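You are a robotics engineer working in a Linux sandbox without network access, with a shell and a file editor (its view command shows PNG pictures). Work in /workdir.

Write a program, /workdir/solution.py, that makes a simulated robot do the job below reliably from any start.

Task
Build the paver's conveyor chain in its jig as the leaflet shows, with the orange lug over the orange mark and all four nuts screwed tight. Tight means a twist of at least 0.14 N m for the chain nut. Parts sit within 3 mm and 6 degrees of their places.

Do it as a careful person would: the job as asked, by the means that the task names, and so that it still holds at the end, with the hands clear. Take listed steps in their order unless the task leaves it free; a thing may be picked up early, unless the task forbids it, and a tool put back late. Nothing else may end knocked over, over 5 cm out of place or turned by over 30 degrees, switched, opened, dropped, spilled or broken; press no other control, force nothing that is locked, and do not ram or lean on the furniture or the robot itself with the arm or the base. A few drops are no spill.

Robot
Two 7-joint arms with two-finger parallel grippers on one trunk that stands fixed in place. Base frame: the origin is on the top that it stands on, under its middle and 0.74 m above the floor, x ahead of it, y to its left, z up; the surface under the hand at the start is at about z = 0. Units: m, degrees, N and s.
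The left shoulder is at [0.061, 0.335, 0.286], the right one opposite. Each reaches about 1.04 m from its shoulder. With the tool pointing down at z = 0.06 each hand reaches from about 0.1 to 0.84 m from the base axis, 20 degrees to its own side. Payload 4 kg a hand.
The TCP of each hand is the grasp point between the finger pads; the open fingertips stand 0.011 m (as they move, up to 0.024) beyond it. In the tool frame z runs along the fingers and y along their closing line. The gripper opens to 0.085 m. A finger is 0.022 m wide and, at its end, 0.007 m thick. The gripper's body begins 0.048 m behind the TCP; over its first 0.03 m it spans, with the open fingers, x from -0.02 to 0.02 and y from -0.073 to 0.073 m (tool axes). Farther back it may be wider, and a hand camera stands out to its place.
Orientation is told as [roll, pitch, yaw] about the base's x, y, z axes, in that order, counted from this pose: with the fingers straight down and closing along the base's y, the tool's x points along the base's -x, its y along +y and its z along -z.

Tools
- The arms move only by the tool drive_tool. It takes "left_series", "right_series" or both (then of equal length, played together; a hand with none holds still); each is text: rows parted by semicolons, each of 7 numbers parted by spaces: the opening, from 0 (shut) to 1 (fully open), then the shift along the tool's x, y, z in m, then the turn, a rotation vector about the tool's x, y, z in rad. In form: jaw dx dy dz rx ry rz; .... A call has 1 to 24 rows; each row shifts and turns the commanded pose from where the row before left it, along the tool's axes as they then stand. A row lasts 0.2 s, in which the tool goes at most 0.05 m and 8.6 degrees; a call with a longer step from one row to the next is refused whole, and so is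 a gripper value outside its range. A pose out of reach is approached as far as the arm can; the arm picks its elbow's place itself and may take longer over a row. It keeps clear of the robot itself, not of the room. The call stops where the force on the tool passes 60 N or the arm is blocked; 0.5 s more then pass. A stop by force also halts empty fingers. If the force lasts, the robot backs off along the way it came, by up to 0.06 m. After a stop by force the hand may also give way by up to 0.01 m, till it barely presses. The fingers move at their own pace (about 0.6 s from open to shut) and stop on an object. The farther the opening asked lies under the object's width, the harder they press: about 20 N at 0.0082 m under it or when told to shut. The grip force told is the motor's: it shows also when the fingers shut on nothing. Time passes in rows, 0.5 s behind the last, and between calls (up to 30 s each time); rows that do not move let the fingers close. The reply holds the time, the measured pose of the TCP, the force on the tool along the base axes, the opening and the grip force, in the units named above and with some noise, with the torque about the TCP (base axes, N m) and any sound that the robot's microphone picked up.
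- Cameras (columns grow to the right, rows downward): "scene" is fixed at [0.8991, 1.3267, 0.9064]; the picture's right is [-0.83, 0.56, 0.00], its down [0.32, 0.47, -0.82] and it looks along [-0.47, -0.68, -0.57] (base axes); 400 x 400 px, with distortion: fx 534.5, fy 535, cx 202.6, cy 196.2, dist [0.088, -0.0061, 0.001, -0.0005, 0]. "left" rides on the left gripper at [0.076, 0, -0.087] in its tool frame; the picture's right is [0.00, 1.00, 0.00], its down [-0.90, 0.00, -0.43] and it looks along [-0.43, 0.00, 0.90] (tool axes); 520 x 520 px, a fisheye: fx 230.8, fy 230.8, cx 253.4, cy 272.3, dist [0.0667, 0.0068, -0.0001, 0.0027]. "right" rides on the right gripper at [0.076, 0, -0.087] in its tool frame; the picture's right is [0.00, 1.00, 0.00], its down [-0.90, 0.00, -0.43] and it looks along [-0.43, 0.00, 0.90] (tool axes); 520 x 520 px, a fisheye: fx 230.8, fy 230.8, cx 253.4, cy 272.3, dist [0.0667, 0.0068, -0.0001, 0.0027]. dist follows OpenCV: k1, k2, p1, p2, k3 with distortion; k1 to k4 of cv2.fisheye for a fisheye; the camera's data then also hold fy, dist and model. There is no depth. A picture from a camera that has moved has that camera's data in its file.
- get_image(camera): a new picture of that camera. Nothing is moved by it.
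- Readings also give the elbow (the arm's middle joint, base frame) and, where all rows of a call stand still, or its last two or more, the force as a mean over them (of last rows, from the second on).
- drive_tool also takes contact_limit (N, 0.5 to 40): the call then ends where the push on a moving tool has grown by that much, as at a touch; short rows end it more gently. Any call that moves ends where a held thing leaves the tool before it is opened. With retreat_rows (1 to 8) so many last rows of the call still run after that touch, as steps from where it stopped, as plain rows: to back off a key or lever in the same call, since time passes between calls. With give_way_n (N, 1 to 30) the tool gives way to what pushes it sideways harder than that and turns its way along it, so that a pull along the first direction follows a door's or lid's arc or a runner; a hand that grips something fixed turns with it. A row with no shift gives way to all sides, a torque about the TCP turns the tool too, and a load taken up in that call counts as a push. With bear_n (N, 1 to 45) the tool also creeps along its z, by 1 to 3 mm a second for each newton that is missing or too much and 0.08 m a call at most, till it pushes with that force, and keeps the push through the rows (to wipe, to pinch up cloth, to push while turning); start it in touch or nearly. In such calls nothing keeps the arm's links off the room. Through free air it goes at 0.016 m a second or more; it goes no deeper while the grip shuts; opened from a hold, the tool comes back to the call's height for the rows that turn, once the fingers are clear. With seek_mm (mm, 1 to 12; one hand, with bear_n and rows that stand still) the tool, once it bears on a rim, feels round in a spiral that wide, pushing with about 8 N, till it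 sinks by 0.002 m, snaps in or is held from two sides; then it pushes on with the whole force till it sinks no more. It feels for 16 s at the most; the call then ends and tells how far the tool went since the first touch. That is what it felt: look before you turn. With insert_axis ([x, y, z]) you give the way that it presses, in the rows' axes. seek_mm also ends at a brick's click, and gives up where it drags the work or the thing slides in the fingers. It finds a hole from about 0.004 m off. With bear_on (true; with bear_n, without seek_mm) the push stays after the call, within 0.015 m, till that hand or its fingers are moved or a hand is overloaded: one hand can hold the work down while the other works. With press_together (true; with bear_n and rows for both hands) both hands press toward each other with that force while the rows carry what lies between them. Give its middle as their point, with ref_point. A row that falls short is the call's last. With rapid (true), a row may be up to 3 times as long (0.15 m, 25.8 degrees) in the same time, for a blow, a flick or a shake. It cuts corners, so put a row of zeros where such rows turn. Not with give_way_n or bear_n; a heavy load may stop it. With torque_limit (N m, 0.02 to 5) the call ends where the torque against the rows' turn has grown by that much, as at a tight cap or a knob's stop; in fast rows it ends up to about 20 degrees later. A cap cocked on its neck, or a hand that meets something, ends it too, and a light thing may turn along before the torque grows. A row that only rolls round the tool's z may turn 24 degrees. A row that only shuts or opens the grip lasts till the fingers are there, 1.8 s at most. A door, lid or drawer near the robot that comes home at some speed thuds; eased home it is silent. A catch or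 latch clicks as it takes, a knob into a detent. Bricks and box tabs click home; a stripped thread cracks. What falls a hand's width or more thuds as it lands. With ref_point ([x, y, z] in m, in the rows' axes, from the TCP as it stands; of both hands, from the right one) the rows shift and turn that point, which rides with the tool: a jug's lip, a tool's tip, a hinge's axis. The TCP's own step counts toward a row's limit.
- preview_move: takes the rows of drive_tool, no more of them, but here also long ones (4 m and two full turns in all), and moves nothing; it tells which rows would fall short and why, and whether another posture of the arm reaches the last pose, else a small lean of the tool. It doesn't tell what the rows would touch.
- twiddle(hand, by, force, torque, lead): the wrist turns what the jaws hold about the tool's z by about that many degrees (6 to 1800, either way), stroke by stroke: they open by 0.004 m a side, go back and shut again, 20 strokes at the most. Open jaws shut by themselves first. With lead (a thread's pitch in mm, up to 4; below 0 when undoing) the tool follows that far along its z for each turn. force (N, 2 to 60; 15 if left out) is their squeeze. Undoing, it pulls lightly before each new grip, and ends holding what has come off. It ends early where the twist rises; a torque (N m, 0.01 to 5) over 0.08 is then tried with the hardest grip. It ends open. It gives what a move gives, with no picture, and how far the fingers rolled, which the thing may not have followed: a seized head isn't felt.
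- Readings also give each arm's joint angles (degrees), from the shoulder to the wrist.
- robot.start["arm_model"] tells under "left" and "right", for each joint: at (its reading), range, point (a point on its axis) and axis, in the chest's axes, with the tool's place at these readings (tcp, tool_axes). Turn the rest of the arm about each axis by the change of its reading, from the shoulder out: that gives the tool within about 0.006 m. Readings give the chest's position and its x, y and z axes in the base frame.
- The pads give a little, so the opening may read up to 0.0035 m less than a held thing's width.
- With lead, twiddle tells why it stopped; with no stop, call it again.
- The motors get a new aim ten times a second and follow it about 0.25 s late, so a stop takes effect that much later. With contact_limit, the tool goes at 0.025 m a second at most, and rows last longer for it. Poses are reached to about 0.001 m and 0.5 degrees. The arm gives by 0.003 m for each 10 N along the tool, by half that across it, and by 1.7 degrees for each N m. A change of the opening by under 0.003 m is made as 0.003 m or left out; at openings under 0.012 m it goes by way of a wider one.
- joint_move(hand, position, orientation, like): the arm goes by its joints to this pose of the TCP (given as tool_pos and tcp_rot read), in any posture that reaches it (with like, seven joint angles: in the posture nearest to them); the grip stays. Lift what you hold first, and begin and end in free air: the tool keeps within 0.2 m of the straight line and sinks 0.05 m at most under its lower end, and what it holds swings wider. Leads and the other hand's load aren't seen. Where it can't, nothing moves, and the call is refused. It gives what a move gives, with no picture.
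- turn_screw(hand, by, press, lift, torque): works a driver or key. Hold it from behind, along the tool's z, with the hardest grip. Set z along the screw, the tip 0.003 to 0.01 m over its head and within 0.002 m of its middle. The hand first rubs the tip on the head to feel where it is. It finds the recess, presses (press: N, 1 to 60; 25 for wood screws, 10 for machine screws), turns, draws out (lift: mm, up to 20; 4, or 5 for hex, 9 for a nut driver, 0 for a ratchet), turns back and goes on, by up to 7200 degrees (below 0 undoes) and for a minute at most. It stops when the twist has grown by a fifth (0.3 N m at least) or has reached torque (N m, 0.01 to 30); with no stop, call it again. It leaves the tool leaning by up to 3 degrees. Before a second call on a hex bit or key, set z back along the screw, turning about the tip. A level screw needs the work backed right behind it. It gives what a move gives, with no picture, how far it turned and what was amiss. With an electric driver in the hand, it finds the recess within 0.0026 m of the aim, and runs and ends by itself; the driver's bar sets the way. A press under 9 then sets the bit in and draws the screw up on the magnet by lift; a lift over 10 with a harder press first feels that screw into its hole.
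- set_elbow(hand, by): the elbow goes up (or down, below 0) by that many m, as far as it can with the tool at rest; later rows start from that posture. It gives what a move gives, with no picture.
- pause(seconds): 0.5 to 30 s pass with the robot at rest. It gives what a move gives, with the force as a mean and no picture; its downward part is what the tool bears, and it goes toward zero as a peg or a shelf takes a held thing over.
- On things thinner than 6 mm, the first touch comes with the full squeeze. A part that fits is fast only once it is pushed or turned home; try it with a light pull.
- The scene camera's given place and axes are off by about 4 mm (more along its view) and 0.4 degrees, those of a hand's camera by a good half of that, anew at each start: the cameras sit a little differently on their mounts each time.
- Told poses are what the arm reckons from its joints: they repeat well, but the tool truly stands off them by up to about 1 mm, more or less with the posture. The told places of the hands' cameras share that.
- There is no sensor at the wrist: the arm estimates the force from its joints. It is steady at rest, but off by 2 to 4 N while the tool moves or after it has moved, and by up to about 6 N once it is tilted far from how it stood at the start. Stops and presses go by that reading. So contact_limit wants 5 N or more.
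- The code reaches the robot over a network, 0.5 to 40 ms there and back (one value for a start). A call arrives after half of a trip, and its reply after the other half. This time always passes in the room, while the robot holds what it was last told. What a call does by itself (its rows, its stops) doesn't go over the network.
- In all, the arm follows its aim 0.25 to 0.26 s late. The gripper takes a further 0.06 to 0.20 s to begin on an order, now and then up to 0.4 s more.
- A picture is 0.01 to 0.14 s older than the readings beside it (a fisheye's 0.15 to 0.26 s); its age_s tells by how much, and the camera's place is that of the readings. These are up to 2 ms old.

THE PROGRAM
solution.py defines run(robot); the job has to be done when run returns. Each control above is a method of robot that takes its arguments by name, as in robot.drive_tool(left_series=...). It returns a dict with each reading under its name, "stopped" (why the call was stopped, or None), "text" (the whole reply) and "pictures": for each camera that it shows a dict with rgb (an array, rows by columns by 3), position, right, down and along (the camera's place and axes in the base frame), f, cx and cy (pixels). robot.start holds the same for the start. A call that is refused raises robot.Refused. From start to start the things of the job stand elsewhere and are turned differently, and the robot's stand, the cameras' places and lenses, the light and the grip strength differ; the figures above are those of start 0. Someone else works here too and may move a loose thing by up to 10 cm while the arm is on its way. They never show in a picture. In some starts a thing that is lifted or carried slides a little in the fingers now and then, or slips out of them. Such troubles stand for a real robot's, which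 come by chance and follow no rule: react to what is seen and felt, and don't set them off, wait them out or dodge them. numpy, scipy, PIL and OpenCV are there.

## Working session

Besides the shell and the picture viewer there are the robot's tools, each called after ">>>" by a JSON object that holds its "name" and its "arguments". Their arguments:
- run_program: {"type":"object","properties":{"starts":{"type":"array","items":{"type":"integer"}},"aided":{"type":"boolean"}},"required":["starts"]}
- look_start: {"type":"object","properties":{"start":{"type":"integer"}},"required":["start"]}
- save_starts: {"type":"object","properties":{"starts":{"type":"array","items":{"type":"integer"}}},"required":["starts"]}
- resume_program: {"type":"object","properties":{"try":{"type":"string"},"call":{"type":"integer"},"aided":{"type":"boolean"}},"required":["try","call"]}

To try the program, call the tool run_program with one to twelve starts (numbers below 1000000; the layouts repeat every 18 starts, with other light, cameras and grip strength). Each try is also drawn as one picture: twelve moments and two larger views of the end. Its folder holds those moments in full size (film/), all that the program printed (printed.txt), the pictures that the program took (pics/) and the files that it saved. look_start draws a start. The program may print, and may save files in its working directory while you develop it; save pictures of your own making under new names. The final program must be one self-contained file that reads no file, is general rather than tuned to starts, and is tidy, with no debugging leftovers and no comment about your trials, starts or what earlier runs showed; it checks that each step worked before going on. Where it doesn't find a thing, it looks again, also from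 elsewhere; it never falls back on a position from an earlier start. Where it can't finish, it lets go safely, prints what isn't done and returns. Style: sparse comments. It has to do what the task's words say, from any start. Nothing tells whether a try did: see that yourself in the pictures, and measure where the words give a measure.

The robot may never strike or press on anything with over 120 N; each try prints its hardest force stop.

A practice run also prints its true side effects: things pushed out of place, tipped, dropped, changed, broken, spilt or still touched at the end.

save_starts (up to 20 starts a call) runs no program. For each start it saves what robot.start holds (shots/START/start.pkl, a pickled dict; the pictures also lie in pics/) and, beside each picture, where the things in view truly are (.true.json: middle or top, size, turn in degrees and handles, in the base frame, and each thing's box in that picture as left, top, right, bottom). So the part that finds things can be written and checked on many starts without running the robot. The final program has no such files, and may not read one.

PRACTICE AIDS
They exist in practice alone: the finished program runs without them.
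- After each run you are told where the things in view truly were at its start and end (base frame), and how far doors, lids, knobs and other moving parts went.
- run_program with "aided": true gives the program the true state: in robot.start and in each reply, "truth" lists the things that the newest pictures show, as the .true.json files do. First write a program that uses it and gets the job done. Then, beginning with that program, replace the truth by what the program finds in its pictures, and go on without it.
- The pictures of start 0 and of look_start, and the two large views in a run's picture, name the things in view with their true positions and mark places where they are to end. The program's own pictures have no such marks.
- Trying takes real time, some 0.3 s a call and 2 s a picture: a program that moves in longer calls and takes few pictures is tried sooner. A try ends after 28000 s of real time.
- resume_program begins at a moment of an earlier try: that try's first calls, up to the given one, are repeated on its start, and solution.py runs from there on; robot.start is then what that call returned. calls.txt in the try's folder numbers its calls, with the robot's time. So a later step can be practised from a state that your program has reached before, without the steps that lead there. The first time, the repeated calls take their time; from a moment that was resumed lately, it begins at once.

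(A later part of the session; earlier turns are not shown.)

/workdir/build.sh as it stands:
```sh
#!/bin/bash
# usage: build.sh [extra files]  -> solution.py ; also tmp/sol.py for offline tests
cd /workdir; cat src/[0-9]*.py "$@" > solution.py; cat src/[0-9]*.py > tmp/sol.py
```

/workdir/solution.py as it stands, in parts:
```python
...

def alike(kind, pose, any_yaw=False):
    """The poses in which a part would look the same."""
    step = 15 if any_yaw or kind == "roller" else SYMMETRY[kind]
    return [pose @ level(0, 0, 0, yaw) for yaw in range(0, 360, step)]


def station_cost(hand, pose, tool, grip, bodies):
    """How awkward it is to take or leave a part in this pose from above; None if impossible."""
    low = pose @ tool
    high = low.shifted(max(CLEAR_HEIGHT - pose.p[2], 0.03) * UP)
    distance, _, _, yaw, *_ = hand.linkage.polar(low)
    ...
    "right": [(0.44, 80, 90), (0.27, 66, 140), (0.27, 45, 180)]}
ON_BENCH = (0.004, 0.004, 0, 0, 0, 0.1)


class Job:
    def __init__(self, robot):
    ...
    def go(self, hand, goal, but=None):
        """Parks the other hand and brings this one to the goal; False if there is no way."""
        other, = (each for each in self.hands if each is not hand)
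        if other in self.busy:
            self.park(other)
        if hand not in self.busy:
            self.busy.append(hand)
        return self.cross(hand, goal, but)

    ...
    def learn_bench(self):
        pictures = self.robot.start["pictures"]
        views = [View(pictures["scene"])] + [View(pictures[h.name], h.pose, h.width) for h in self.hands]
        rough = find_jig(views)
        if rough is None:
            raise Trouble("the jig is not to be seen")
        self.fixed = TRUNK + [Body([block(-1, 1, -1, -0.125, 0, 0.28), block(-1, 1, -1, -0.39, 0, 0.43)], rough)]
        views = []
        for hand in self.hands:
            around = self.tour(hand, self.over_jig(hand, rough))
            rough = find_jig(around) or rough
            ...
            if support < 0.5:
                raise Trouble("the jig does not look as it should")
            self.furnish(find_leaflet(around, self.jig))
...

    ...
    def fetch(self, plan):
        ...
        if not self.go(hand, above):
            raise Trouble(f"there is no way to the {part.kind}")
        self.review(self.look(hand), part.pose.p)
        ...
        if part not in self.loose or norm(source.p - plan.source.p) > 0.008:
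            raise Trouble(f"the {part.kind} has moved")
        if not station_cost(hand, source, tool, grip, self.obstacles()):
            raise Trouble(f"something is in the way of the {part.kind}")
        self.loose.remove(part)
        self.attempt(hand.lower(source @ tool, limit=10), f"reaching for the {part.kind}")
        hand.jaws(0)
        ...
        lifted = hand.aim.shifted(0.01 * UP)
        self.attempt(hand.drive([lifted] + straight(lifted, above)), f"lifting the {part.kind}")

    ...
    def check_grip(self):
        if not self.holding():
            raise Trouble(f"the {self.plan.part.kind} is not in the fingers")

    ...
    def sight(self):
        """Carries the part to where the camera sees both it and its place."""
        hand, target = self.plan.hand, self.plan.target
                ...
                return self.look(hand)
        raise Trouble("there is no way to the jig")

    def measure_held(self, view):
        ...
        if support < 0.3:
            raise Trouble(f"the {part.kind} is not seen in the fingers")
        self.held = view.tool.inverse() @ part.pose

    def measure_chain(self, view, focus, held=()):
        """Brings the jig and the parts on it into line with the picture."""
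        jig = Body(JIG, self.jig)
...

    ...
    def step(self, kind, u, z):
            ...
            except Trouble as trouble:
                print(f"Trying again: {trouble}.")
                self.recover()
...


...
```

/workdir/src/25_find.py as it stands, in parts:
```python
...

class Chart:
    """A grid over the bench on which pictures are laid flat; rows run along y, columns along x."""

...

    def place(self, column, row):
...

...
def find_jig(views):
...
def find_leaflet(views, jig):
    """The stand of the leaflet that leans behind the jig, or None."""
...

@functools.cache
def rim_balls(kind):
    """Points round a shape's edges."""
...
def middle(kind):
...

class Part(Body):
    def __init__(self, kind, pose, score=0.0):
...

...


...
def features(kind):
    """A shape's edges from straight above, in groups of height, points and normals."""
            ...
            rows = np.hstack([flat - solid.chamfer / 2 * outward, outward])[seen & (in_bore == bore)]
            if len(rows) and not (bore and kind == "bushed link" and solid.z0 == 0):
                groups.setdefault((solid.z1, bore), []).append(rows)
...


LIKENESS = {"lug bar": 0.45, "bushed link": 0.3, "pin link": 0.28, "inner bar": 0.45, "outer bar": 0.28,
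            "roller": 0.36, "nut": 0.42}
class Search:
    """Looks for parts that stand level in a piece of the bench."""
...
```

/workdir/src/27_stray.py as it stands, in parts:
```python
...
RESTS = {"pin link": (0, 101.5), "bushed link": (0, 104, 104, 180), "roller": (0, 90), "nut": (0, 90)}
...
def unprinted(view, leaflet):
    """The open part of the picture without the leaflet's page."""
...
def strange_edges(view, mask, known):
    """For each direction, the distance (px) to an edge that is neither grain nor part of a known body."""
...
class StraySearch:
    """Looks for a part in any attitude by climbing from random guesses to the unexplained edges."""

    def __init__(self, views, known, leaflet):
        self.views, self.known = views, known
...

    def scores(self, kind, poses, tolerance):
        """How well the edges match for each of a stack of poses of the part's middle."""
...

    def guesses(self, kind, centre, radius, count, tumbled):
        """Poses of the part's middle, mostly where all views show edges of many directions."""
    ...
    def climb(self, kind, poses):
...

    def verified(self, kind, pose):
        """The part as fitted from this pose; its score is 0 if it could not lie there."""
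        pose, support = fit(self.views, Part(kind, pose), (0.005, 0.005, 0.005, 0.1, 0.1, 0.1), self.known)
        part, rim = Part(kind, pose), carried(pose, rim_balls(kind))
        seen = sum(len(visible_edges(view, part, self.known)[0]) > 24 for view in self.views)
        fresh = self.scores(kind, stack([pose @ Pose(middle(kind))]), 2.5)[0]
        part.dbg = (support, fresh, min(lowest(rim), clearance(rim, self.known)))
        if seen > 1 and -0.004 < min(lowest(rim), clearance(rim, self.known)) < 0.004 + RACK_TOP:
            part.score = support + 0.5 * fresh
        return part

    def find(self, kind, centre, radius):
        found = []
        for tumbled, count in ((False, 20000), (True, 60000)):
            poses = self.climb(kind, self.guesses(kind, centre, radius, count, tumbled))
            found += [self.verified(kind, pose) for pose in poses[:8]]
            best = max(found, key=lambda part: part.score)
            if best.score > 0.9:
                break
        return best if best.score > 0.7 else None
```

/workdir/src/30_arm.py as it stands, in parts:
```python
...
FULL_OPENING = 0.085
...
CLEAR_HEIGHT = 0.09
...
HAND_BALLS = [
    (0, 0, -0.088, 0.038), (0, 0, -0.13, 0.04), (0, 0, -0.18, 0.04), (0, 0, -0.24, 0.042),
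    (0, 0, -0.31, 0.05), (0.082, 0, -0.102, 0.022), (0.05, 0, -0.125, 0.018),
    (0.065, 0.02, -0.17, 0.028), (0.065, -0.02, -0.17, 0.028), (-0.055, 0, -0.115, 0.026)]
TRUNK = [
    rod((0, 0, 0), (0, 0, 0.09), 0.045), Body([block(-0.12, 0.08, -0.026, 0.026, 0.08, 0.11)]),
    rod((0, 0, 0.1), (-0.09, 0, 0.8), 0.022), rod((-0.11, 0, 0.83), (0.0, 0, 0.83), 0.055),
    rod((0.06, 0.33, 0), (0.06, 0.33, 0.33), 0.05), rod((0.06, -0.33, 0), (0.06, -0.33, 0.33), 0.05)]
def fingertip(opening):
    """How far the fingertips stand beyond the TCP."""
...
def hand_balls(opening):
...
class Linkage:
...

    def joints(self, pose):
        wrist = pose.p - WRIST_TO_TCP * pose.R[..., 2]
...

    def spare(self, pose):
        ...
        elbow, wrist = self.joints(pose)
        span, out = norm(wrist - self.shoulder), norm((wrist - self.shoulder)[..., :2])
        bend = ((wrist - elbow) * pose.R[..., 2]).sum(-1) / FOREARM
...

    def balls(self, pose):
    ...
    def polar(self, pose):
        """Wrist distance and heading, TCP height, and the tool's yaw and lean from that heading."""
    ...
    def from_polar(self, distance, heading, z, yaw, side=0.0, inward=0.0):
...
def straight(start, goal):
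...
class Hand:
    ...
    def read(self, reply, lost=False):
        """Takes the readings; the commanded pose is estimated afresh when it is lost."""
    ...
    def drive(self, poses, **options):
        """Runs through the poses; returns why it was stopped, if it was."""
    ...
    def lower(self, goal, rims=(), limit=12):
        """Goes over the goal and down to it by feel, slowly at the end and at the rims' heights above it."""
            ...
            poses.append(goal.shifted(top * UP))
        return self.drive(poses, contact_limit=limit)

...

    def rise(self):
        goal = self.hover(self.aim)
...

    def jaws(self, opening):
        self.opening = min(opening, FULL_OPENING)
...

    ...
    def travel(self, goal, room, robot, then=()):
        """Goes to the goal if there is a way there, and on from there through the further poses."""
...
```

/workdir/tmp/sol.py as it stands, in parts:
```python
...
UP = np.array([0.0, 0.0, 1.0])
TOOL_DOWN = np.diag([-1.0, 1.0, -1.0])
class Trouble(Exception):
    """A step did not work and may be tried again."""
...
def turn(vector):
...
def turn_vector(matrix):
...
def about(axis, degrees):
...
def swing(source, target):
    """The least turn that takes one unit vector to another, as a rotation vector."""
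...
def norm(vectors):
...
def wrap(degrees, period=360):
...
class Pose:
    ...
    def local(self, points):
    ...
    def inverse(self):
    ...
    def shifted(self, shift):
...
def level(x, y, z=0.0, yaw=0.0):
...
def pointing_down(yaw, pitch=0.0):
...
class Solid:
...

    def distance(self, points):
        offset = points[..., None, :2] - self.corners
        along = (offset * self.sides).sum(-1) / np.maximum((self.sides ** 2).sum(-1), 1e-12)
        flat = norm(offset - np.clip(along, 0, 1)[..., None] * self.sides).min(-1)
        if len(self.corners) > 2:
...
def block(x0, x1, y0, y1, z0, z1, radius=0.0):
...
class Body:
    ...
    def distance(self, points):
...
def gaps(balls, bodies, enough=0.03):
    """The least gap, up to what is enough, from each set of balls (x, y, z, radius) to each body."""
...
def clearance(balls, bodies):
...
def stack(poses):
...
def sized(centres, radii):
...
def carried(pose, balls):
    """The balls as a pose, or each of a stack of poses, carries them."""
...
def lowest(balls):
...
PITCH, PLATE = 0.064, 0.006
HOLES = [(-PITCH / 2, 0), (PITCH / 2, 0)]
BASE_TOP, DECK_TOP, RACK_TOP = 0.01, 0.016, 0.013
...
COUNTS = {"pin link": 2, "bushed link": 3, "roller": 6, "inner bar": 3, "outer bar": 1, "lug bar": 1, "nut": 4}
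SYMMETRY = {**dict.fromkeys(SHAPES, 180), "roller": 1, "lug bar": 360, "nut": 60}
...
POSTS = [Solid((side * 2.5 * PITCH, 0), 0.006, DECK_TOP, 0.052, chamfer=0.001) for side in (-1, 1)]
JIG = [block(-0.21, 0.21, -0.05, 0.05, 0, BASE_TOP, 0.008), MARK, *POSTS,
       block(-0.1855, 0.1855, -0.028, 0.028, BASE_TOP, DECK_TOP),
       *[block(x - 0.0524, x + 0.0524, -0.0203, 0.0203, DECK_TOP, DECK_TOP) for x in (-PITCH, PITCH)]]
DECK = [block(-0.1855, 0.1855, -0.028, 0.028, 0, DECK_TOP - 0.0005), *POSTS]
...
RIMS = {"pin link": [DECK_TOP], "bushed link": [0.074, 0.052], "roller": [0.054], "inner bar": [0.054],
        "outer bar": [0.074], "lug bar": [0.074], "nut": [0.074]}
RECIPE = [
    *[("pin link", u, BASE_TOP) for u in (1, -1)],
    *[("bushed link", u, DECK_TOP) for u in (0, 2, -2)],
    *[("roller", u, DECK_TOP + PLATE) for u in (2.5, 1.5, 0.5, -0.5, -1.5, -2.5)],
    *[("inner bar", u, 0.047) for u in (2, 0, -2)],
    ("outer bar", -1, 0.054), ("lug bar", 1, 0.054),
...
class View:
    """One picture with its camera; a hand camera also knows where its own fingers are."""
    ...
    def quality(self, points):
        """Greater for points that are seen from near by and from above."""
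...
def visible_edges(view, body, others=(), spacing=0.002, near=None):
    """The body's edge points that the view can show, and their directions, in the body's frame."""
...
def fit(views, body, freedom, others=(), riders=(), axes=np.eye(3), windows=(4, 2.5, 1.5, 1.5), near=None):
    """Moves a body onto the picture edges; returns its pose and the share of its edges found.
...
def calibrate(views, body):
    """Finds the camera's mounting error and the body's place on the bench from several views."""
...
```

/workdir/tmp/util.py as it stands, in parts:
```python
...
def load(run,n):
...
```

View /workdir/tmp/a.png

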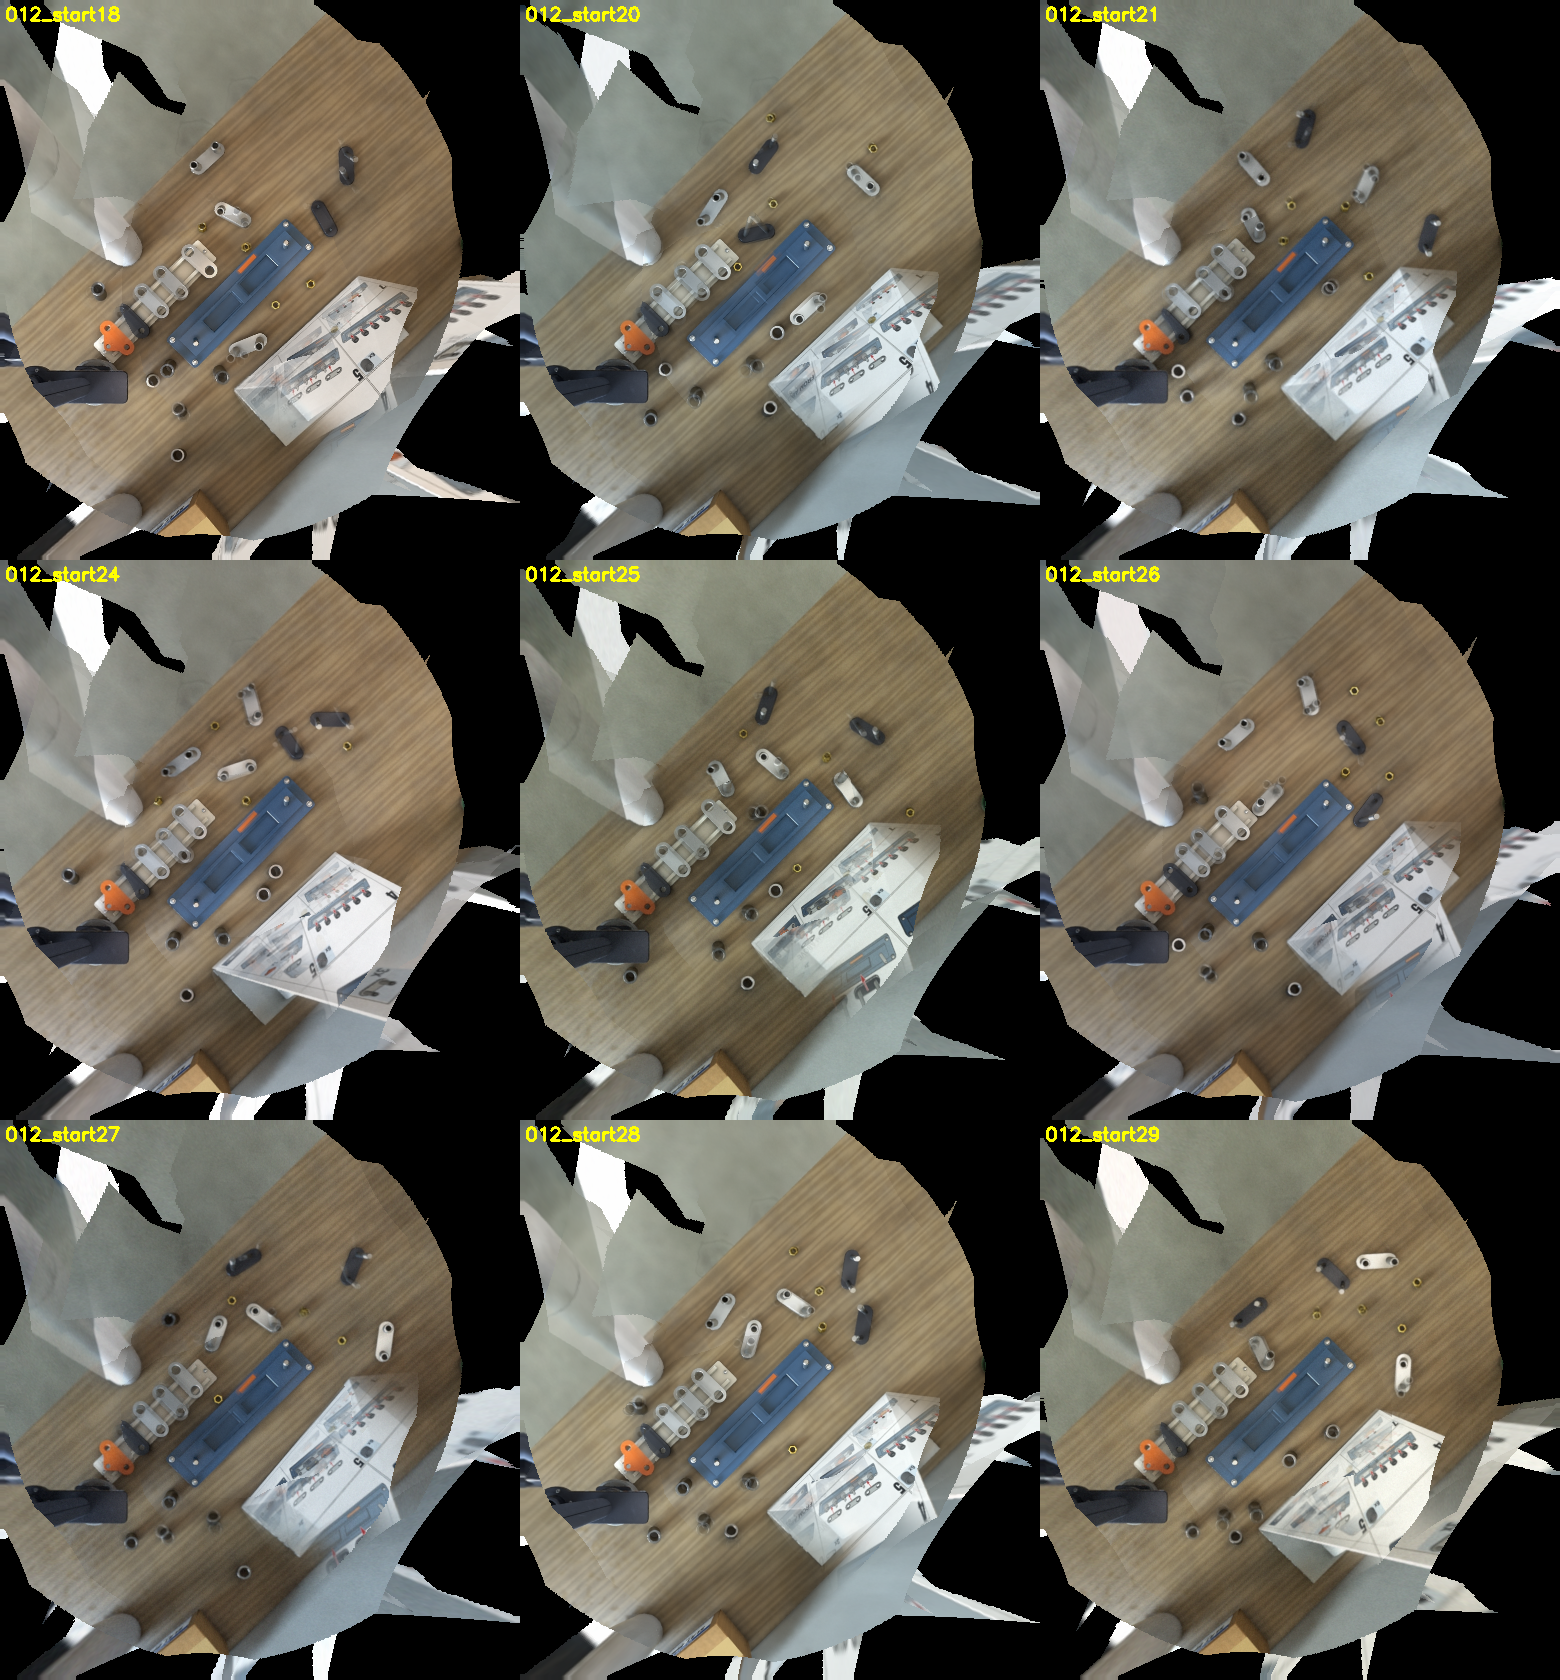

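```bash
cd /workdir && python - <<'P'
s=open('src/27_stray.py').read()
old=s[s.index("    def __init__(self, views, known, leaflet):"):s.index("    def scores")]
s=s.replace(old,'''    def __init__(self, views, jig, parts, leaflet):
        self.views, self.known, self.hiding = views, [Body(JIG, jig), *parts], [Body(DECK, jig), *parts]
        self.masks = [unprinted(view, leaflet) for view in views]
        self.distances = [strange_edges(view, mask, self.known) for view, mask in zip(views, self.masks)]
        self.chance = np.random.default_rng(0)

''')
old=s[s.index("    def verified"):]
s=s.replace(old,'''    def verified(self, kind, pose):
        """The part as fitted from this pose; its score is 0 if it could not lie there."""
        pose, support = fit(self.views, Part(kind, pose), (0.005, 0.005, 0.005, 0.1, 0.1, 0.1), self.hiding)
        rest = settled(kind, pose)
        if rest is not None:
            rest, resting = fit(self.views, Part(kind, rest), ON_BENCH, self.hiding)
            if resting > support - 0.15:
                pose, support = rest, max(support, resting)
        part, rim = Part(kind, max(alike(kind, pose), key=lambda pose: pose.R[2, 2])), carried(pose, rim_balls(kind))
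        seen = sum(len(visible_edges(view, part, self.hiding)[0]) > 24 for view in self.views)
        if seen > 1 and -0.004 < min(lowest(rim), clearance(rim, self.known)) < 0.004 + RACK_TOP:
            part.score = support + 0.5 * self.scores(kind, stack([pose @ Pose(middle(kind))]), 2.5)[0]
        return part

    def find(self, kind, centre, radius, hints):
        found = [self.verified(kind, pose) for pose in hints]
        for tumbled, count in ((False, 20000), (True, 60000)):
            poses = self.climb(kind, self.guesses(kind, centre, radius, count, tumbled))
            found += [self.verified(kind, pose) for pose in poses[:8]]
            best = max(found, key=lambda part: part.score)
            if best.score > 0.95:
                break
        return best if best.score > 0.7 else None
''')
s=s.replace('''@functools.cache
def templates''','''def settled(kind, pose):
    """The attitude of rest on the bench or the rack that is close to this pose, or None."""
    if kind == "roller":
        pose = pose @ level(0, 0, 0, np.degrees(np.arctan2(-pose.R[2, 0], pose.R[2, 1])))
    for variant, roll in itertools.product(alike(kind, pose), RESTS.get(kind, [0])):
        R = about("z", variant.yaw) @ about("x", roll)
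        rest = Pose(variant(middle(kind)) - R @ middle(kind), R)
        height = lowest(carried(rest, rim_balls(kind)))
        for support in (0, RACK_TOP):
            if norm(turn_vector(R.T @ variant.R)) < 0.11 and abs(height - support) < 0.003:
                return rest.shifted((support - height) * UP)
    return None


@functools.cache
def templates''')
open('src/27_stray.py','w').write(s)
s=open('src/25_find.py').read()
s=s.replace('''class Part(Body):''','''def alike(kind, pose, any_yaw=False):
    """The poses in which a part would look the same; turned over only if it isn't upright."""
    step = 15 if any_yaw or kind == "roller" else SYMMETRY[kind]
    poses = [pose @ level(0, 0, 0, yaw) for yaw in range(0, 360, step)]
    if "link" not in kind and pose.tilt > 30:
        poses += [pose @ Pose(2 * middle(kind) * UP, about("y", 180)) for pose in poses]
    return poses


class Part(Body):''')
s=s.replace('''class Chart:''','''ON_BENCH = (0.004, 0.004, 0, 0, 0, 0.1)


class Chart:''')
open('src/25_find.py','w').write(s)
s=open('src/30_arm.py').read()
old=s[s.index("    def rise(self):"):s.index("    def jaws")]
s=s.replace(old,'''    def rise(self, **options):
        goal = self.hover(self.aim)
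        if goal.p[2] < self.aim.p[2] + 0.012:
            return None
        loosened = self.aim.shifted(0.01 * UP)
        return self.drive([loosened] + straight(loosened, goal), **options)

''')
s=s.replace('''    def joints(self, pose):''','''    def distance(self, points):
        return norm((points - self.shoulder)[..., :2])

    def joints(self, pose):''')
s=s.replace("span, out = norm(wrist - self.shoulder), norm((wrist - self.shoulder)[..., :2])","span, out = norm(wrist - self.shoulder), self.distance(wrist)")
open('src/30_arm.py','w').write(s)
P
cat > src/40_plan.py <<'P'


# ---------------------------------------------------------------- planning grasps

class Pinch(NamedTuple):
    """Where the pads close on a part: over a point, between two heights. Yaw 0 closes along its y."""
    point: tuple
    yaws: tuple
    width: float
    low: float
    high: float

    @property
    def opening(self):
        return min(self.width + 0.014, FULL_OPENING)

    @functools.cache
    def tools(self, pitches, backs=(0,)):
        """Poses of the tool in the part's frame, drawn back by so much, in which the pads still bear."""
        tip, tools = fingertip(self.width), []
        pad = np.array([(x, 0, tip - depth) for x in np.linspace(-0.011, 0.011, 12)
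                        for depth in np.arange(0, 0.035, 0.001)])
        line = [(*self.point, z) for z in np.arange(self.low, self.high, 0.0003)]
        for yaw, pitch, back in itertools.product(self.yaws, pitches, backs):
            R = pointing_down(yaw, pitch)
            points = pad @ R.T
            z = self.low - points[:, 2].min()
            centre = points[points[:, 2] + z < self.high, :2].mean(0)
            tool = Pose((*(self.point - centre), z), R) @ Pose(-back * UP)
            across_pad, _, along_pad = tool.local(line).T
            if ((abs(across_pad) < 0.0105) & (along_pad < tip - 0.002)).sum() > 4:
                tools.append((tool, 50 * back))
        return tools


ANY_YAW = tuple(range(0, 360, 30))
BY_EDGES = [Pinch((x, 0), (0,), 0.036, 0.0015, PLATE) for x in (0, -0.026)]
# The first pinch of each kind is the one that is firm enough for fitting.
PINCHES = {
    "pin link": [Pinch((0, 0), (90,), 0.076, 0.028, 0.064), Pinch(HOLES[0], ANY_YAW, 0.012, 0.03, 0.064)],
    "bushed link": [BY_EDGES[0], Pinch(HOLES[0], ANY_YAW, 0.02, 0.012, 0.038)],
    "roller": [Pinch((0, 0), (0,), 0.032, 0.005, 0.025)],
    "inner bar": BY_EDGES,
    "outer bar": BY_EDGES,
    "lug bar": [Pinch((0, 0.011), (0, 180), 0.058, 0.0015, PLATE),
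                *[Pinch((x, 0), (0, 180), 0.036, 0.0015, PLATE) for x in (-0.036, 0.036)]],
    "nut": [Pinch((0, 0), (0,), 0.019, 0.002, 0.011), Pinch((0, 0), (90,), 0.0219, 0.002, 0.011)],
}
STAGING_COST = 3.5


class Plan(NamedTuple):
    cost: float
    hand: Hand
    part: Part
    pinch: Pinch
    tool: Pose
    source: Pose
    target: Pose = None


def station_costs(hand, poses, pinch, bodies):
    """How awkward it is to come straight down to each tool pose; infinite where it can't be done."""
    tools, linkage = stack(poses), hand.linkage
    _, _, _, yaw, side, inward = linkage.polar(tools).T
    roll, lean = abs(yaw - 180) + abs(np.degrees(side)), np.degrees(np.hypot(side, inward))
    spare = np.minimum(linkage.spare(tools), linkage.spare(tools.shifted(CLEAR_HEIGHT * UP)))
    shut = carried(tools, hand_balls(pinch.width))
    able = (spare > 0) & (roll < 166) & (lean < 66)
    able &= (lowest(shut) > 0.0012) & (lowest(shut[:, -len(HAND_BALLS):]) > 0.008)
    costs = lean / 80 + (lean / 60) ** 4 + roll / 600 + np.maximum(roll - 140, 0) / 50
    costs += np.maximum(0.025 - spare, 0) * 30
    for pose in hand.shunned:
        same = norm((tools.R - pose.R).reshape(-1, 9)) < 0.45
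        costs += (norm(tools.p - pose.p) < 0.04) * (0.5 + 3 * same)
    if able.any():
        tools = Pose(tools.p[able], tools.R[able])
        shape = carried(tools, hand_balls(pinch.opening))
        swept = [shape + (0, 0, z, 0) for z in (0.002, 0.012, 0.027, 0.05, 0.08)]
        room = gaps(np.concatenate([*swept, linkage.balls(tools)], 1), bodies, enough=0.015)
        costs[able] += np.where(room.min(1) < 0.0025, np.inf, ((1 - room / 0.015) ** 2).sum(1))
    return np.where(able, costs, np.inf)


def takings(hand, part, pinch, tools, bodies):
    """For each pose of the tool on the part that can be reached, the best way to take it so."""
    sources = alike(part.kind, part.pose)
    costs = station_costs(hand, [source @ tool for tool, _ in tools for source in sources], pinch, bodies)
    return [Plan(cost + row.min(), hand, part, pinch, tool, sources[row.argmin()])
            for (tool, cost), row in zip(tools, costs.reshape(len(tools), -1)) if row.min() < np.inf]


def with_target(plan, targets, costs, bodies):
    costs = costs + station_costs(plan.hand, [target @ plan.tool for target in targets], plan.pinch, bodies)
    return plan._replace(cost=plan.cost + costs.min(), target=targets[costs.argmin()])


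def with_landing(plan, spots, bodies):
    """Ends the plan on a free spot. A part let go a little tilted falls upright; else it stays lying."""
    upright = swing(plan.tool.R[:, 2], -UP)
    lean, targets, costs = np.degrees(norm(upright)), [], []
    for tilt, cost in ((0, 0), (12, 0.4), (24, 0.8), (lean, 5)) if lean > 35 else ((0, 0),):
        tilted = Pose(R=turn(upright * tilt / max(lean, 1)))
        z = -lowest(carried(tilted, rim_balls(plan.part.kind)))
        for spot, yaw in itertools.product(spots, ANY_YAW):
            targets.append(level(*spot[:2], z, yaw) @ tilted)
            costs.append(cost + norm(spot - plan.source.p))
    return with_target(plan, targets, np.array(costs), bodies)


def cheapest(plans):
    return min((plan for plan in plans if plan.cost < np.inf), key=lambda plan: plan.cost, default=None)


def fitting_plan(hand, part, seat, bodies):
    """The best way to bring the part straight to its seat; a far-stretched arm is less exact."""
    if part.pose.tilt > 15:
        return None
    pinch, others = PINCHES[part.kind][0], [body for body in bodies if body is not part]
    tools = pinch.tools((0,) if part.kind == "nut" else tuple(range(-30, 31, 10)))
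    stretch = 25 * max(hand.linkage.distance(seat.p) - 0.55, 0)
    targets = alike(part.kind, seat, any_yaw=part.kind == "nut")
    return cheapest(with_target(plan, targets, stretch, others) for plan in takings(hand, part, pinch, tools, bodies))


def staging_plan(hand, part, spots, bodies):
    """The best way to stand the part on a free spot, from where it can be fitted."""
    plans, best = [], None
    for index, pinch in enumerate(PINCHES[part.kind]):
        tools = pinch.tools(tuple(range(-100, 101, 10)), (0, 0.004, 0.008, 0.012))
        plans += takings(hand, part, pinch, [(tool, cost + (index > 0)) for tool, cost in tools], bodies)
    for plan in sorted(plans, key=lambda plan: plan.cost)[:40]:
        if len(spots) and (best is None or plan.cost + 0.3 < best.cost):
            plan = with_landing(plan, spots, [body for body in bodies if body is not part])
            best = cheapest([plan, best or plan])
    return best and best._replace(cost=best.cost + STAGING_COST, target=None)
P
cat > src/50_job.py <<'P'


# ---------------------------------------------------------------- the job

# Places of the hands as wrist distance and heading from the shoulder, TCP height and tool yaw.
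PARKS = {"left": [(0.36, 70, 0.3, 150), (0.45, 60, 0.25, 180), (0.45, 75, 0.25, 90)],
         "right": [(0.26, -10, 0.5, 300), (0.27, 0, 0.48, 220), (0.27, 10, 0.45, 120)]}
SURVEY = {"left": [(0.27, -25, 0.22, 90), (0.26, -72, 0.22, 110), (0.48, -62, 0.22, 150), (0.43, -18, 0.22, 180),
                   (0.54, 8, 0.22, 180), (0.47, 33, 0.22, 180), (0.27, 40, 0.22, 120)],
          "right": [(0.44, 80, 0.22, 90), (0.27, 66, 0.22, 140), (0.27, 45, 0.22, 180)]}
BACK_WALL = block(-1, 1, -1, -0.39, 0, 0.43)
BEHIND_JIG = block(-1, 1, -1, -0.125, 0, 0.28)


class Workplace:
    """What is known of the bench, and how the hands get about and look at it."""

    def __init__(self, robot):
        self.robot = robot
        self.hands = [Hand(robot, "right"), Hand(robot, "left")]
        self.busy = list(self.hands)
        self.jig = self.leaflet = None
        self.furniture, self.rack, self.loose, self.mounted = [], [], [], []

    def room(self):
        return self.furniture + self.rack + self.loose + self.mounted

    def missing(self):
        counts = {kind: count - sum(part.kind == kind for part in self.loose + self.mounted)
                  for kind, count in COUNTS.items()}
        return {kind: count for kind, count in counts.items() if count > 0}

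    def other(self, hand):
        return self.hands[hand is self.hands[0]]

    def cross(self, hand, goal, then=()):
        return hand.travel(goal, self.room(), TRUNK + self.other(hand).bodies(), then)

    def park(self, hand):
        if any(self.cross(hand, hand.linkage.from_polar(*place)) for place in PARKS[hand.name]):
            self.busy.remove(hand)

    def go(self, hand, goal, then=()):
        """Parks the other hand and brings this one to the goal; False if there is no way."""
        if self.other(hand) in self.busy:
            self.park(self.other(hand))
        if hand not in self.busy:
            self.busy.append(hand)
        return self.cross(hand, goal, then)

    def look(self, hand):
        hand.drive([hand.aim])
        picture = self.robot.get_image(camera=hand.name)["pictures"][hand.name]
        return View(picture, hand.pose, hand.width, hand.mount_error)

    def tour(self, hand, poses):
        return [self.look(hand) for pose in poses if self.go(hand, pose)]

    def learn(self):
        self.spot_jig()
        views = []
        for hand in self.hands:
            views += self.calibrate_on_jig(hand)
            views += self.tour(hand, [hand.linkage.from_polar(*place) for place in SURVEY[hand.name]])
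        self.loose = self.search(views, self.missing())
        bars = [part.pose.p for part in self.loose if part.pose.p[2] > RACK_TOP / 2]
        if bars:
            u, v, _ = self.jig.local(bars).T
            self.rack = [Body([block(u.min() - 0.045, u.max() + 0.045, np.median(v) - 0.034,
                                     np.median(v) + 0.034, 0, RACK_TOP)], self.jig)]

    def spot_jig(self):
        pictures = self.robot.start["pictures"]
        views = [View(pictures["scene"])] + [View(pictures[hand.name], hand.pose, hand.width) for hand in self.hands]
        self.jig = find_jig(views)
        for yaw in (90, 180, 270):
            if self.jig is None:
                hand = self.hands[1]
                views += self.tour(hand, [hand.linkage.from_polar(0.3, -20, 0.4, yaw)])
                self.jig = find_jig(views)
        if self.jig is None:
            raise Trouble("the jig is not to be seen")
        self.furniture = [Body([BEHIND_JIG, BACK_WALL], self.jig)]

    def calibrate_on_jig(self, hand):
        views = []
        for height in (0.12, 0.15, 0.18):
            poses = []
            for u, yaw in ((0.05, 65), (0.05, 155), (-0.07, 245), (-0.07, 335)):
                pose = Pose(self.jig((u, 0, height)), pointing_down(self.jig.yaw + yaw))
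                relative = hand.linkage.polar(pose)[3]
                poses.append(Pose(pose.p, about("z", np.clip(relative, 20, 340) - relative) @ pose.R))
            views += self.tour(hand, sorted(poses, key=lambda pose: -hand.linkage.polar(pose)[3]))
            if len(views) < 3:
                continue
            hand.mount_error, jig, support = calibrate(views, Body(JIG, find_jig(views) or self.jig))
            if support > 0.5:
                self.jig, self.leaflet = jig, find_leaflet(views, jig) or self.leaflet
                self.furniture = [Body(JIG, jig), Body([BACK_WALL], jig), self.leaflet or Body([BEHIND_JIG], jig)]
                if self.leaflet or height > 0.16:
                    return views
        raise Trouble("the jig does not look as it should")

    def search(self, views, wanted):
        eyes = np.array([view.camera.p for view in views])
        reach = 0.05 + 0.7 * eyes[:, 2].max()
        known = TRUNK + self.furniture + self.loose + self.mounted
        return Search(views, eyes.min(0) - reach, eyes.max(0) + reach).parts(wanted, known)

    def measure_loose(self, view, part):
        """Fits a loose part to the view; False if it is not there."""
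        others = [Body(DECK, self.jig)] + [other for other in self.loose + self.mounted if other is not part]
        if len(visible_edges(view, part, others)[0]) < 0.4 * len(features(part.kind)[0][1]):
            return True
        pose, support = fit([view], part, ON_BENCH, others, windows=(6, 3, 1.5, 1.5))
        if support > 0.38:
            part.pose = pose
        return support > 0.38

    def review(self, view, focus):
        """Measures the loose parts round a point afresh, and forgets those that have gone."""
        self.loose = [part for part in self.loose
                      if norm((part.pose.p - focus)[:2]) > 0.13 or self.measure_loose(view, part)]

    def look_round(self, point, yaws):
        """Views of a point on the bench from several sides."""
        def ease(hand):
            return abs(hand.linkage.distance(point) - 0.42) + 0.1 * (hand not in self.busy)

        views = []
        for hand in sorted(self.hands, key=ease):
            ahead = hand.linkage.polar(hand.aim)[3] < 180
            for yaw in (yaws if ahead else yaws[::-1]) if len(views) < 3 else ():
                for back, height in ((0, 0.15), (0.05, 0.17), (0.1, 0.2), (0.16, 0.22)):
                    spot = point + back * self.jig.R[:, 1] * np.sign(0.05 - self.jig.local(point)[1])
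                    distance, heading, *_ = hand.linkage.polar(Pose(spot, TOOL_DOWN))
                    hand.opening = FULL_OPENING
                    found = self.tour(hand, [hand.linkage.from_polar(np.clip(distance, 0.265, 0.66), heading, height, yaw)])
                    views += found
                    if found:
                        break
        return views

    def hunt(self, kind, point, hints):
        """Looks for the missing parts of a kind round a point, then all over the bench."""
        tiles = self.jig([(u, v, 0) for u in (-0.4, -0.16, 0.08, 0.32, 0.52) for v in (-0.07, 0.18)])
        tiles = [point, *sorted(tiles, key=lambda tile: norm(tile - point))]
        for yaws, tile in itertools.product(((70, 180, 290), (30, 130, 240)), tiles):
            views = self.look_round(tile, yaws)
            if len(views) < 2:
                continue
            self.review(max(views, key=lambda view: view.quality(tile * (1, 1, 0))), tile)
            for lost, count in self.missing().items():
                for _ in range(count):
                    poses = [part.pose for part in self.search(views, {lost: 2})] + hints * (lost == kind)
                    search = StraySearch(views, self.jig, self.loose + self.mounted, self.leaflet)
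                    self.loose += filter(None, [search.find(lost, tile, 0.2, poses)])
            if kind not in self.missing():
                return True
        return False

    def free_spots(self, part):
        """Places with room for the part that the arm nearest to the jig reaches with ease."""
        spots = self.jig([(u, v, 0) for u in np.arange(-0.35, 0.43, 0.02) for v in np.arange(-0.15, 0.21, 0.02)])
        fitter = min(self.hands, key=lambda hand: hand.linkage.distance(self.jig.p))
        spots = spots[abs(fitter.linkage.distance(spots) - 0.44) < 0.15]
        bodies = TRUNK + [body for body in self.room() if body is not part]
        room = clearance(sized(spots + 0.005 * UP, rim_balls(part.kind)[:, 0].max() + 0.012)[:, None], bodies)
        chosen = []
        for index in np.argsort(0.02 * norm(spots - self.jig.p) - room):
            if room[index] > 0 and all(norm(spots[index] - spot) > 0.09 for spot in chosen):
                chosen.append(spots[index])
        return chosen[:12]

    def measure_chain(self, view, focus, held=()):
        """Brings the jig and the parts on it into line with the picture."""
        pose, support = fit([view], Body(JIG, self.jig), (0.003, 0.003, 0.002, 0, 0, 0.005), [*held, *self.loose],
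                            self.mounted, near=focus)
        if support < 0.3:
            raise Trouble("the jig is not seen well")
        shift, self.jig = pose @ self.jig.inverse(), pose
        for part in self.mounted:
            part.pose = shift @ part.pose
        for part in self.mounted:
            if norm((part.pose.p - focus)[:2]) < 0.1:
                others = [Body(DECK, pose), *held, *[other for other in self.mounted if other is not part]]
                spin = 0 if part.kind == "roller" else 0.003
                found, support = fit([view], part, (2e-4, 2e-4, 0, 0, 0, spin), others, windows=(2.5, 1.5, 1.5))
                if support > 0.3:
                    part.pose = found

    def seat(self, kind, u, z):
        """Where a part belongs, going by the pins and bushes as they stand."""
        nominal = self.jig @ level(u * PITCH, 0, z)
        if kind == "pin link":
            return nominal
        carrier = "bushed link" if kind in ("roller", "inner bar") else "pin link"
        pegs = [part.pose((*hole, 0)) for part in self.mounted if part.kind == carrier for hole in HOLES]
        pegs = np.array(pegs + [self.jig((*post.corners[0], 0)) for post in POSTS if carrier == "pin link"])
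        holes = nominal([(0, 0, 0)] if kind in ("roller", "nut") else [(*hole, 0) for hole in HOLES])
        mates = np.array([pegs[norm((pegs - hole)[:, :2]).argmin()] for hole in holes])
        along = mates[-1] - mates[0] if len(mates) > 1 else nominal.R[:, 0]
        return level(*mates.mean(0)[:2], nominal.p[2], np.degrees(np.arctan2(along[1], along[0])))


def sits(kind, pose, seat):
    off = seat.inverse() @ pose
    turned = kind not in ("roller", "nut") and abs(wrap(off.yaw, SYMMETRY[kind])) > 4
    return norm(off.p[:2]) < 0.0028 and abs(off.p[2]) < 0.0022 and off.tilt < 4 and not turned


def require(why, what):
    if why:
        raise Trouble(f"{what} was stopped ({why})")


class Job(Workplace):
    def __init__(self, robot):
        super().__init__(robot)
        self.plan = self.held = self.last_seen = None
        self.tightened = False

    # ---- taking and leaving parts

    def choose(self, kind, seat):
        """The best plan for a part of this kind. One that lies on the jig goes first."""
        def best(plans):
            return cheapest(plan._replace(cost=plan.cost + 0.5 * (plan.hand not in self.busy))
                            for plan in plans if plan)

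        parts, bodies = [part for part in self.loose if part.kind == kind], TRUNK + self.room()
        parts = [part for part in parts if (abs(self.jig.local(part.pose.p)[:2]) < (0.23, 0.05)).all()] or parts
        pairs = list(itertools.product(self.hands, parts))
        plan = best(fitting_plan(hand, part, seat, bodies) for hand, part in pairs)
        if plan is None or plan.cost > STAGING_COST + 1:
            plan = best([plan] + [staging_plan(hand, part, self.free_spots(part), bodies) for hand, part in pairs])
        if plan is None:
            raise Trouble(f"no {kind} can be taken as it lies")
        return plan

    def approach(self, hand, goal):
        """Brings the hand over a pose to which it can then be lowered."""
        if self.go(hand, hand.hover(goal), then=[goal]):
            return True
        hand.shunned.append(goal)
        return False

    def fetch(self, plan):
        hand, part, pinch = plan.hand, plan.part, plan.pinch
        part.pose, self.last_seen, hand.opening = plan.source, plan.source.p, pinch.opening
        if not self.approach(hand, plan.source @ plan.tool):
            raise Trouble(f"there is no way to the {part.kind}")
        view = self.look(hand)
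        self.review(view, part.pose.p)
        if self.missing():
            self.loose += [found for found in self.search([view], self.missing()) if self.measure_loose(view, found)]
        if part not in self.loose or norm(part.pose.p - plan.source.p) > 0.008:
            raise Trouble(f"the {part.kind} has moved")
        grasp = part.pose @ plan.tool
        if station_costs(hand, [grasp], pinch, TRUNK + self.room())[0] == np.inf:
            raise Trouble(f"something is in the way of the {part.kind}")
        self.loose.remove(part)
        hand.shunned.append(grasp)
        why = hand.lower(grasp, limit=10)
        require(hand.pose.p[2] > grasp.p[2] + 0.002 and why, f"reaching for the {part.kind}")
        if why:
            hand.drive([hand.aim.shifted(0.0015 * UP)])
        hand.jaws(0)
        self.plan, self.held = plan, hand.pose.inverse() @ part.pose
        self.held.p[1] = plan.tool.inverse().p[1]
        hand.load = carried(self.held, rim_balls(part.kind)[::2])
        self.check_grip()
        hand.shunned.pop()
        self.lift()

    def lift(self):
        """Lifts the held part: off a pin it is undone or drawn by feel."""
        hand, part = self.plan.hand, self.plan.part
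        pose = hand.pose @ self.held
        on_chain = pose.p[2] < 0.075 and (abs(self.jig.local(pose.p)[:2]) < (0.2, 0.02)).all()
        if on_chain and part.kind == "nut" and pose.p[2] > 0.056 and pose.tilt < 15:
            self.twiddle(hand, -1, hand.pose.p[2] + 0.076 - pose.p[2])
            hand.jaws(0)
        require(hand.rise(**({"contact_limit": 25} if on_chain else {})), f"lifting the {part.kind}")
        self.check_grip()

    def holding(self):
        hand = self.plan.hand
        return hand.opening == 0 and abs(hand.width - self.plan.pinch.width) < 0.004

    def check_grip(self):
        if not self.holding():
            raise Trouble(f"the {self.plan.part.kind} is not in the fingers")

    def release(self):
        plan, self.plan = self.plan, None
        self.last_seen = plan.hand.pose.p
        plan.hand.jaws(max(plan.pinch.opening, plan.hand.width + 0.008))
        plan.hand.load = plan.hand.load[:0]
        require(plan.hand.rise(), "drawing the hand back")

    def put_down(self):
        """Stands the held part on a free spot, or lowers it where it is if there is no way to one."""
        hand, part = self.plan.hand, self.plan.part
        spots, goal = self.free_spots(part), None
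        for _ in range(6 if spots else 0):
            plan = with_landing(self.plan._replace(tool=self.held.inverse()), spots, TRUNK + self.room())
            if plan.cost < np.inf and self.approach(hand, plan.target @ plan.tool):
                goal = plan.target @ plan.tool
                break
        hand.lower((goal or hand.aim.shifted(-lowest(hand.shape(hand.aim)) * UP)).shifted(-0.0005 * UP), limit=8)
        kept = self.holding()
        self.release()
        if goal and kept:
            part.pose = Pose(plan.target.p * (1, 1, 0), turn(swing(plan.target.R[:, 2], UP)) @ plan.target.R)
            self.loose.append(part)

    # ---- fitting parts

    def sight(self):
        """Carries the part to where the camera sees both it and its place."""
        hand, goal = self.plan.hand, self.plan.target @ self.held.inverse()
        hover = hand.hover(goal)
        for offset in ((0.045, 0.03), (0.045, -0.03), (0.02, 0.04), (0.02, -0.04), (0, 0.05), (0, -0.05), (0, 0)):
            if self.go(hand, hover.shifted(hover.heading @ (*offset, 0)), then=[hover, goal]):
                return self.look(hand)
        hand.shunned.append(goal)
        raise Trouble("there is no way to the jig")

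    def measure_held(self, view):
        """Finds the part in the fingers: as it was taken, unless it has clearly slid or swung."""
        self.check_grip()
        part, axes = self.plan.part, view.tool.heading
        spin = 0 if part.kind == "roller" else 0.1 if part.kind in ("pin link", "nut") else 0.02
        part.pose, support = fit([view], Part(part.kind, view.tool @ self.held), (0.003, 0.001, 0.0005, 0.005, 0.02, spin),
                                 axes=axes, windows=(8, 4, 2, 1.5, 1.5))
        least = support + 0.1
        pivot = view.tool @ Pose((fingertip(self.plan.pinch.width) - 0.004) * UP)
        for x, z, pitch in itertools.product((-0.005, 0.005), (0, 0.005), (-20, -7, 7, 20)):
            start = pivot @ Pose((x, 0, z), about("y", pitch)) @ pivot.inverse() @ view.tool @ self.held
            pose, found = fit([view], Part(part.kind, start), (0.01, 0.001, 0.005, 0.005, 0.3, spin),
                              axes=axes, windows=(12, 8, 4, 2, 1.5, 1.5))
            if found > least:
                part.pose, support, least = pose, found, found
        if support < 0.3:
            raise Trouble(f"the {part.kind} is not seen in the fingers")
        self.held = view.tool.inverse() @ part.pose
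        self.plan.hand.load = carried(self.held, rim_balls(part.kind)[::2])

    def mount(self, kind, u, z):
        plan, hand, part = self.plan, self.plan.hand, self.plan.part
        rims = [rim - z for rim in RIMS[kind]]
        for _ in range(3):
            view = self.sight()
            self.measure_held(view)
            self.measure_chain(view, plan.target.p, [part])
            seat = self.seat(kind, u, z)
            yaw = part.pose.yaw if kind in ("roller", "nut") else seat.yaw + 180 * round((part.pose.yaw - seat.yaw) / 180)
            goal = level(*seat.p, yaw) @ self.held.inverse()
            slanted = kind == "nut" and goal.tilt < 175
            if slanted or station_costs(hand, [goal], plan.pinch, TRUNK + self.room())[0] == np.inf:
                raise Trouble(f"the {kind} can't be fitted as it is held")
            if self.screw(hand, goal) if kind == "nut" else self.slide(hand, goal, rims):
                self.release()
                return self.confirm(hand, Part(kind, level(*seat.p, yaw)), u, z)
            self.check_grip()
            self.lift() if kind != "nut" else require(hand.rise(contact_limit=25), "lifting the nut")
        hand.shunned.append(goal)
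        raise Trouble(f"the {kind} does not go on")

    def slide(self, hand, goal, rims):
        """Lowers the part over its pins or into its pocket; False if it meets their rims."""
        if hand.lower(goal, rims) and self.holding():
            if hand.pose.p[2] - goal.p[2] > rims[-1] - 0.0035:
                return False
            if hand.pose.p[2] - goal.p[2] > 0.002:
                hand.drive(straight(hand.aim, Pose(hand.aim.p * (1, 1, 0) + goal.p * UP, hand.aim.R)),
                           contact_limit=15, give_way_n=3)
        return True

    def screw(self, hand, goal):
        """Starts the nut on its thread and runs it down; False if it misses the pin."""
        hand.lower(goal.shifted(0.006 * UP), [0.008, 0.004], limit=6)
        if hand.pose.p[2] - goal.p[2] > 0.0125 or not self.holding():
            return False
        why = self.twiddle(hand, 1, goal.p[2] - 0.006)
        self.tightened = "twist" in (why or "") and hand.pose.p[2] < goal.p[2] + 0.0015
        return True

    def twiddle(self, hand, sense, z):
        """Turns a nut down (sense 1) or up (-1) until it stops or the tool has passed that height."""
        for _ in range(6):
            reply = self.robot.twiddle(hand=hand.name, by=1800 * sense, torque=0.25 if sense > 0 else 0.5,
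                                       lead=1.75 * sense)
            hand.read(reply, lost=True)
            hand.opening = hand.width
            if reply["stopped"] or sense * (z - hand.pose.p[2]) > 0:
                break
        return reply["stopped"]

    def confirm(self, hand, part, u, z):
        """Looks at the part that was let go; it counts as fitted only if it sits in its place."""
        kind, view = part.kind, self.look(hand)
        self.measure_chain(view, part.pose.p, [part])
        seat, others = self.seat(kind, u, z), [Body(DECK, self.jig), *self.mounted]
        starts = [level(*seat.p, part.pose.yaw + yaw) for yaw in ((0, 20, 40) if kind == "nut" else (0,))]
        spin = {"roller": 0, "nut": 0.2}.get(kind, 0.03)
        part.pose, support = max((fit([view], Part(kind, start), (0.002, 0.002, 0, 0, 0, spin), others)
                                  for start in starts), key=lambda found: found[1])
        free, better = fit([view], part, (0.002, 0.002, 0.004, 0.05, 0.05, spin), others, windows=(6, 4, 2.5, 1.5, 1.5))
        if support < 0.4 or not sits(kind, free if better > support + 0.1 else part.pose, seat):
            raise Trouble(f"the {kind} is not seen in its place")
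        self.loose.append(part)

    # ---- the whole job

    def free_hands(self):
        if self.plan is not None:
            if self.holding() and not self.plan.hand.rise(contact_limit=25):
                self.put_down()
            else:
                self.release()
        for hand in self.busy:
            hand.rise()

    def adopt(self, kind, seat):
        """Counts a part that sits in this place as fitted."""
        for part in self.loose:
            if part.kind == kind and sits(kind, part.pose, seat) and (self.tightened or kind != "nut"):
                self.loose.remove(part)
                self.mounted.append(Part(kind, level(*part.pose.p[:2], seat.p[2], part.pose.yaw)))
                return True
        return False

    def step(self, kind, u, z):
        self.tightened = False
        for _ in range(25):
            try:
                self.free_hands()
                seat = self.seat(kind, u, z)
                if self.adopt(kind, seat):
                    return
                if kind in self.missing():
                    if self.hunt(kind, self.last_seen, [seat]):
                        continue
                    break
                self.tightened = False
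                self.fetch(self.choose(kind, seat))
                if self.plan.target is None:
                    self.put_down()
                else:
                    self.mount(kind, u, z)
            except (Trouble, self.robot.Refused) as trouble:
                print(f"Trying again: {trouble}.")
        raise Trouble(f"a {kind} is not to be found" if kind in self.missing() else f"the {kind} would not go on")

    def build(self):
        self.learn()
        self.last_seen = self.jig.p
        for step in RECIPE:
            self.step(*step)

    def finish(self):
        """Lets go of whatever is held and takes the hands away."""
        for _ in range(3):
            try:
                self.free_hands()
                for hand in self.busy[:] if self.jig else []:
                    self.park(hand)
                return
            except (Trouble, self.robot.Refused) as trouble:
                print(f"Trying again: {trouble}.")


def run(robot):
    job = Job(robot)
    try:
        job.build()
        print("The chain is built and its nuts are tight.")
    except (Trouble, robot.Refused) as trouble:
        left = ", ".join(kind for kind, _, _ in RECIPE[len(job.mounted):])
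        print(f"Not done: {trouble}. Still to be fitted: {left}.")
    job.finish()
P
./build.sh && python -c "import sys;sys.path.insert(0,'tmp');import sol;print({k:[len(p.tools(tuple(range(-30,31,10)))) for p in v] for k,v in sol.PINCHES.items()});print({k:[len(p.tools(tuple(range(-100, 101, 10)), (0, 0.004, 0.008, 0.012))) for p in v] for k,v in sol.PINCHES.items()})"
```

```text
{'pin link': [7, 84], 'bushed link': [3, 84], 'roller': [7], 'inner bar': [3, 3], 'outer bar': [3, 3], 'lug bar': [6, 6, 6], 'nut': [7, 7]}
{'pin link': [84, 1008], 'bushed link': [31, 1008], 'roller': [82], 'inner bar': [31, 31], 'outer bar': [31, 31], 'lug bar': [62, 62, 62], 'nut': [44, 44]}
```

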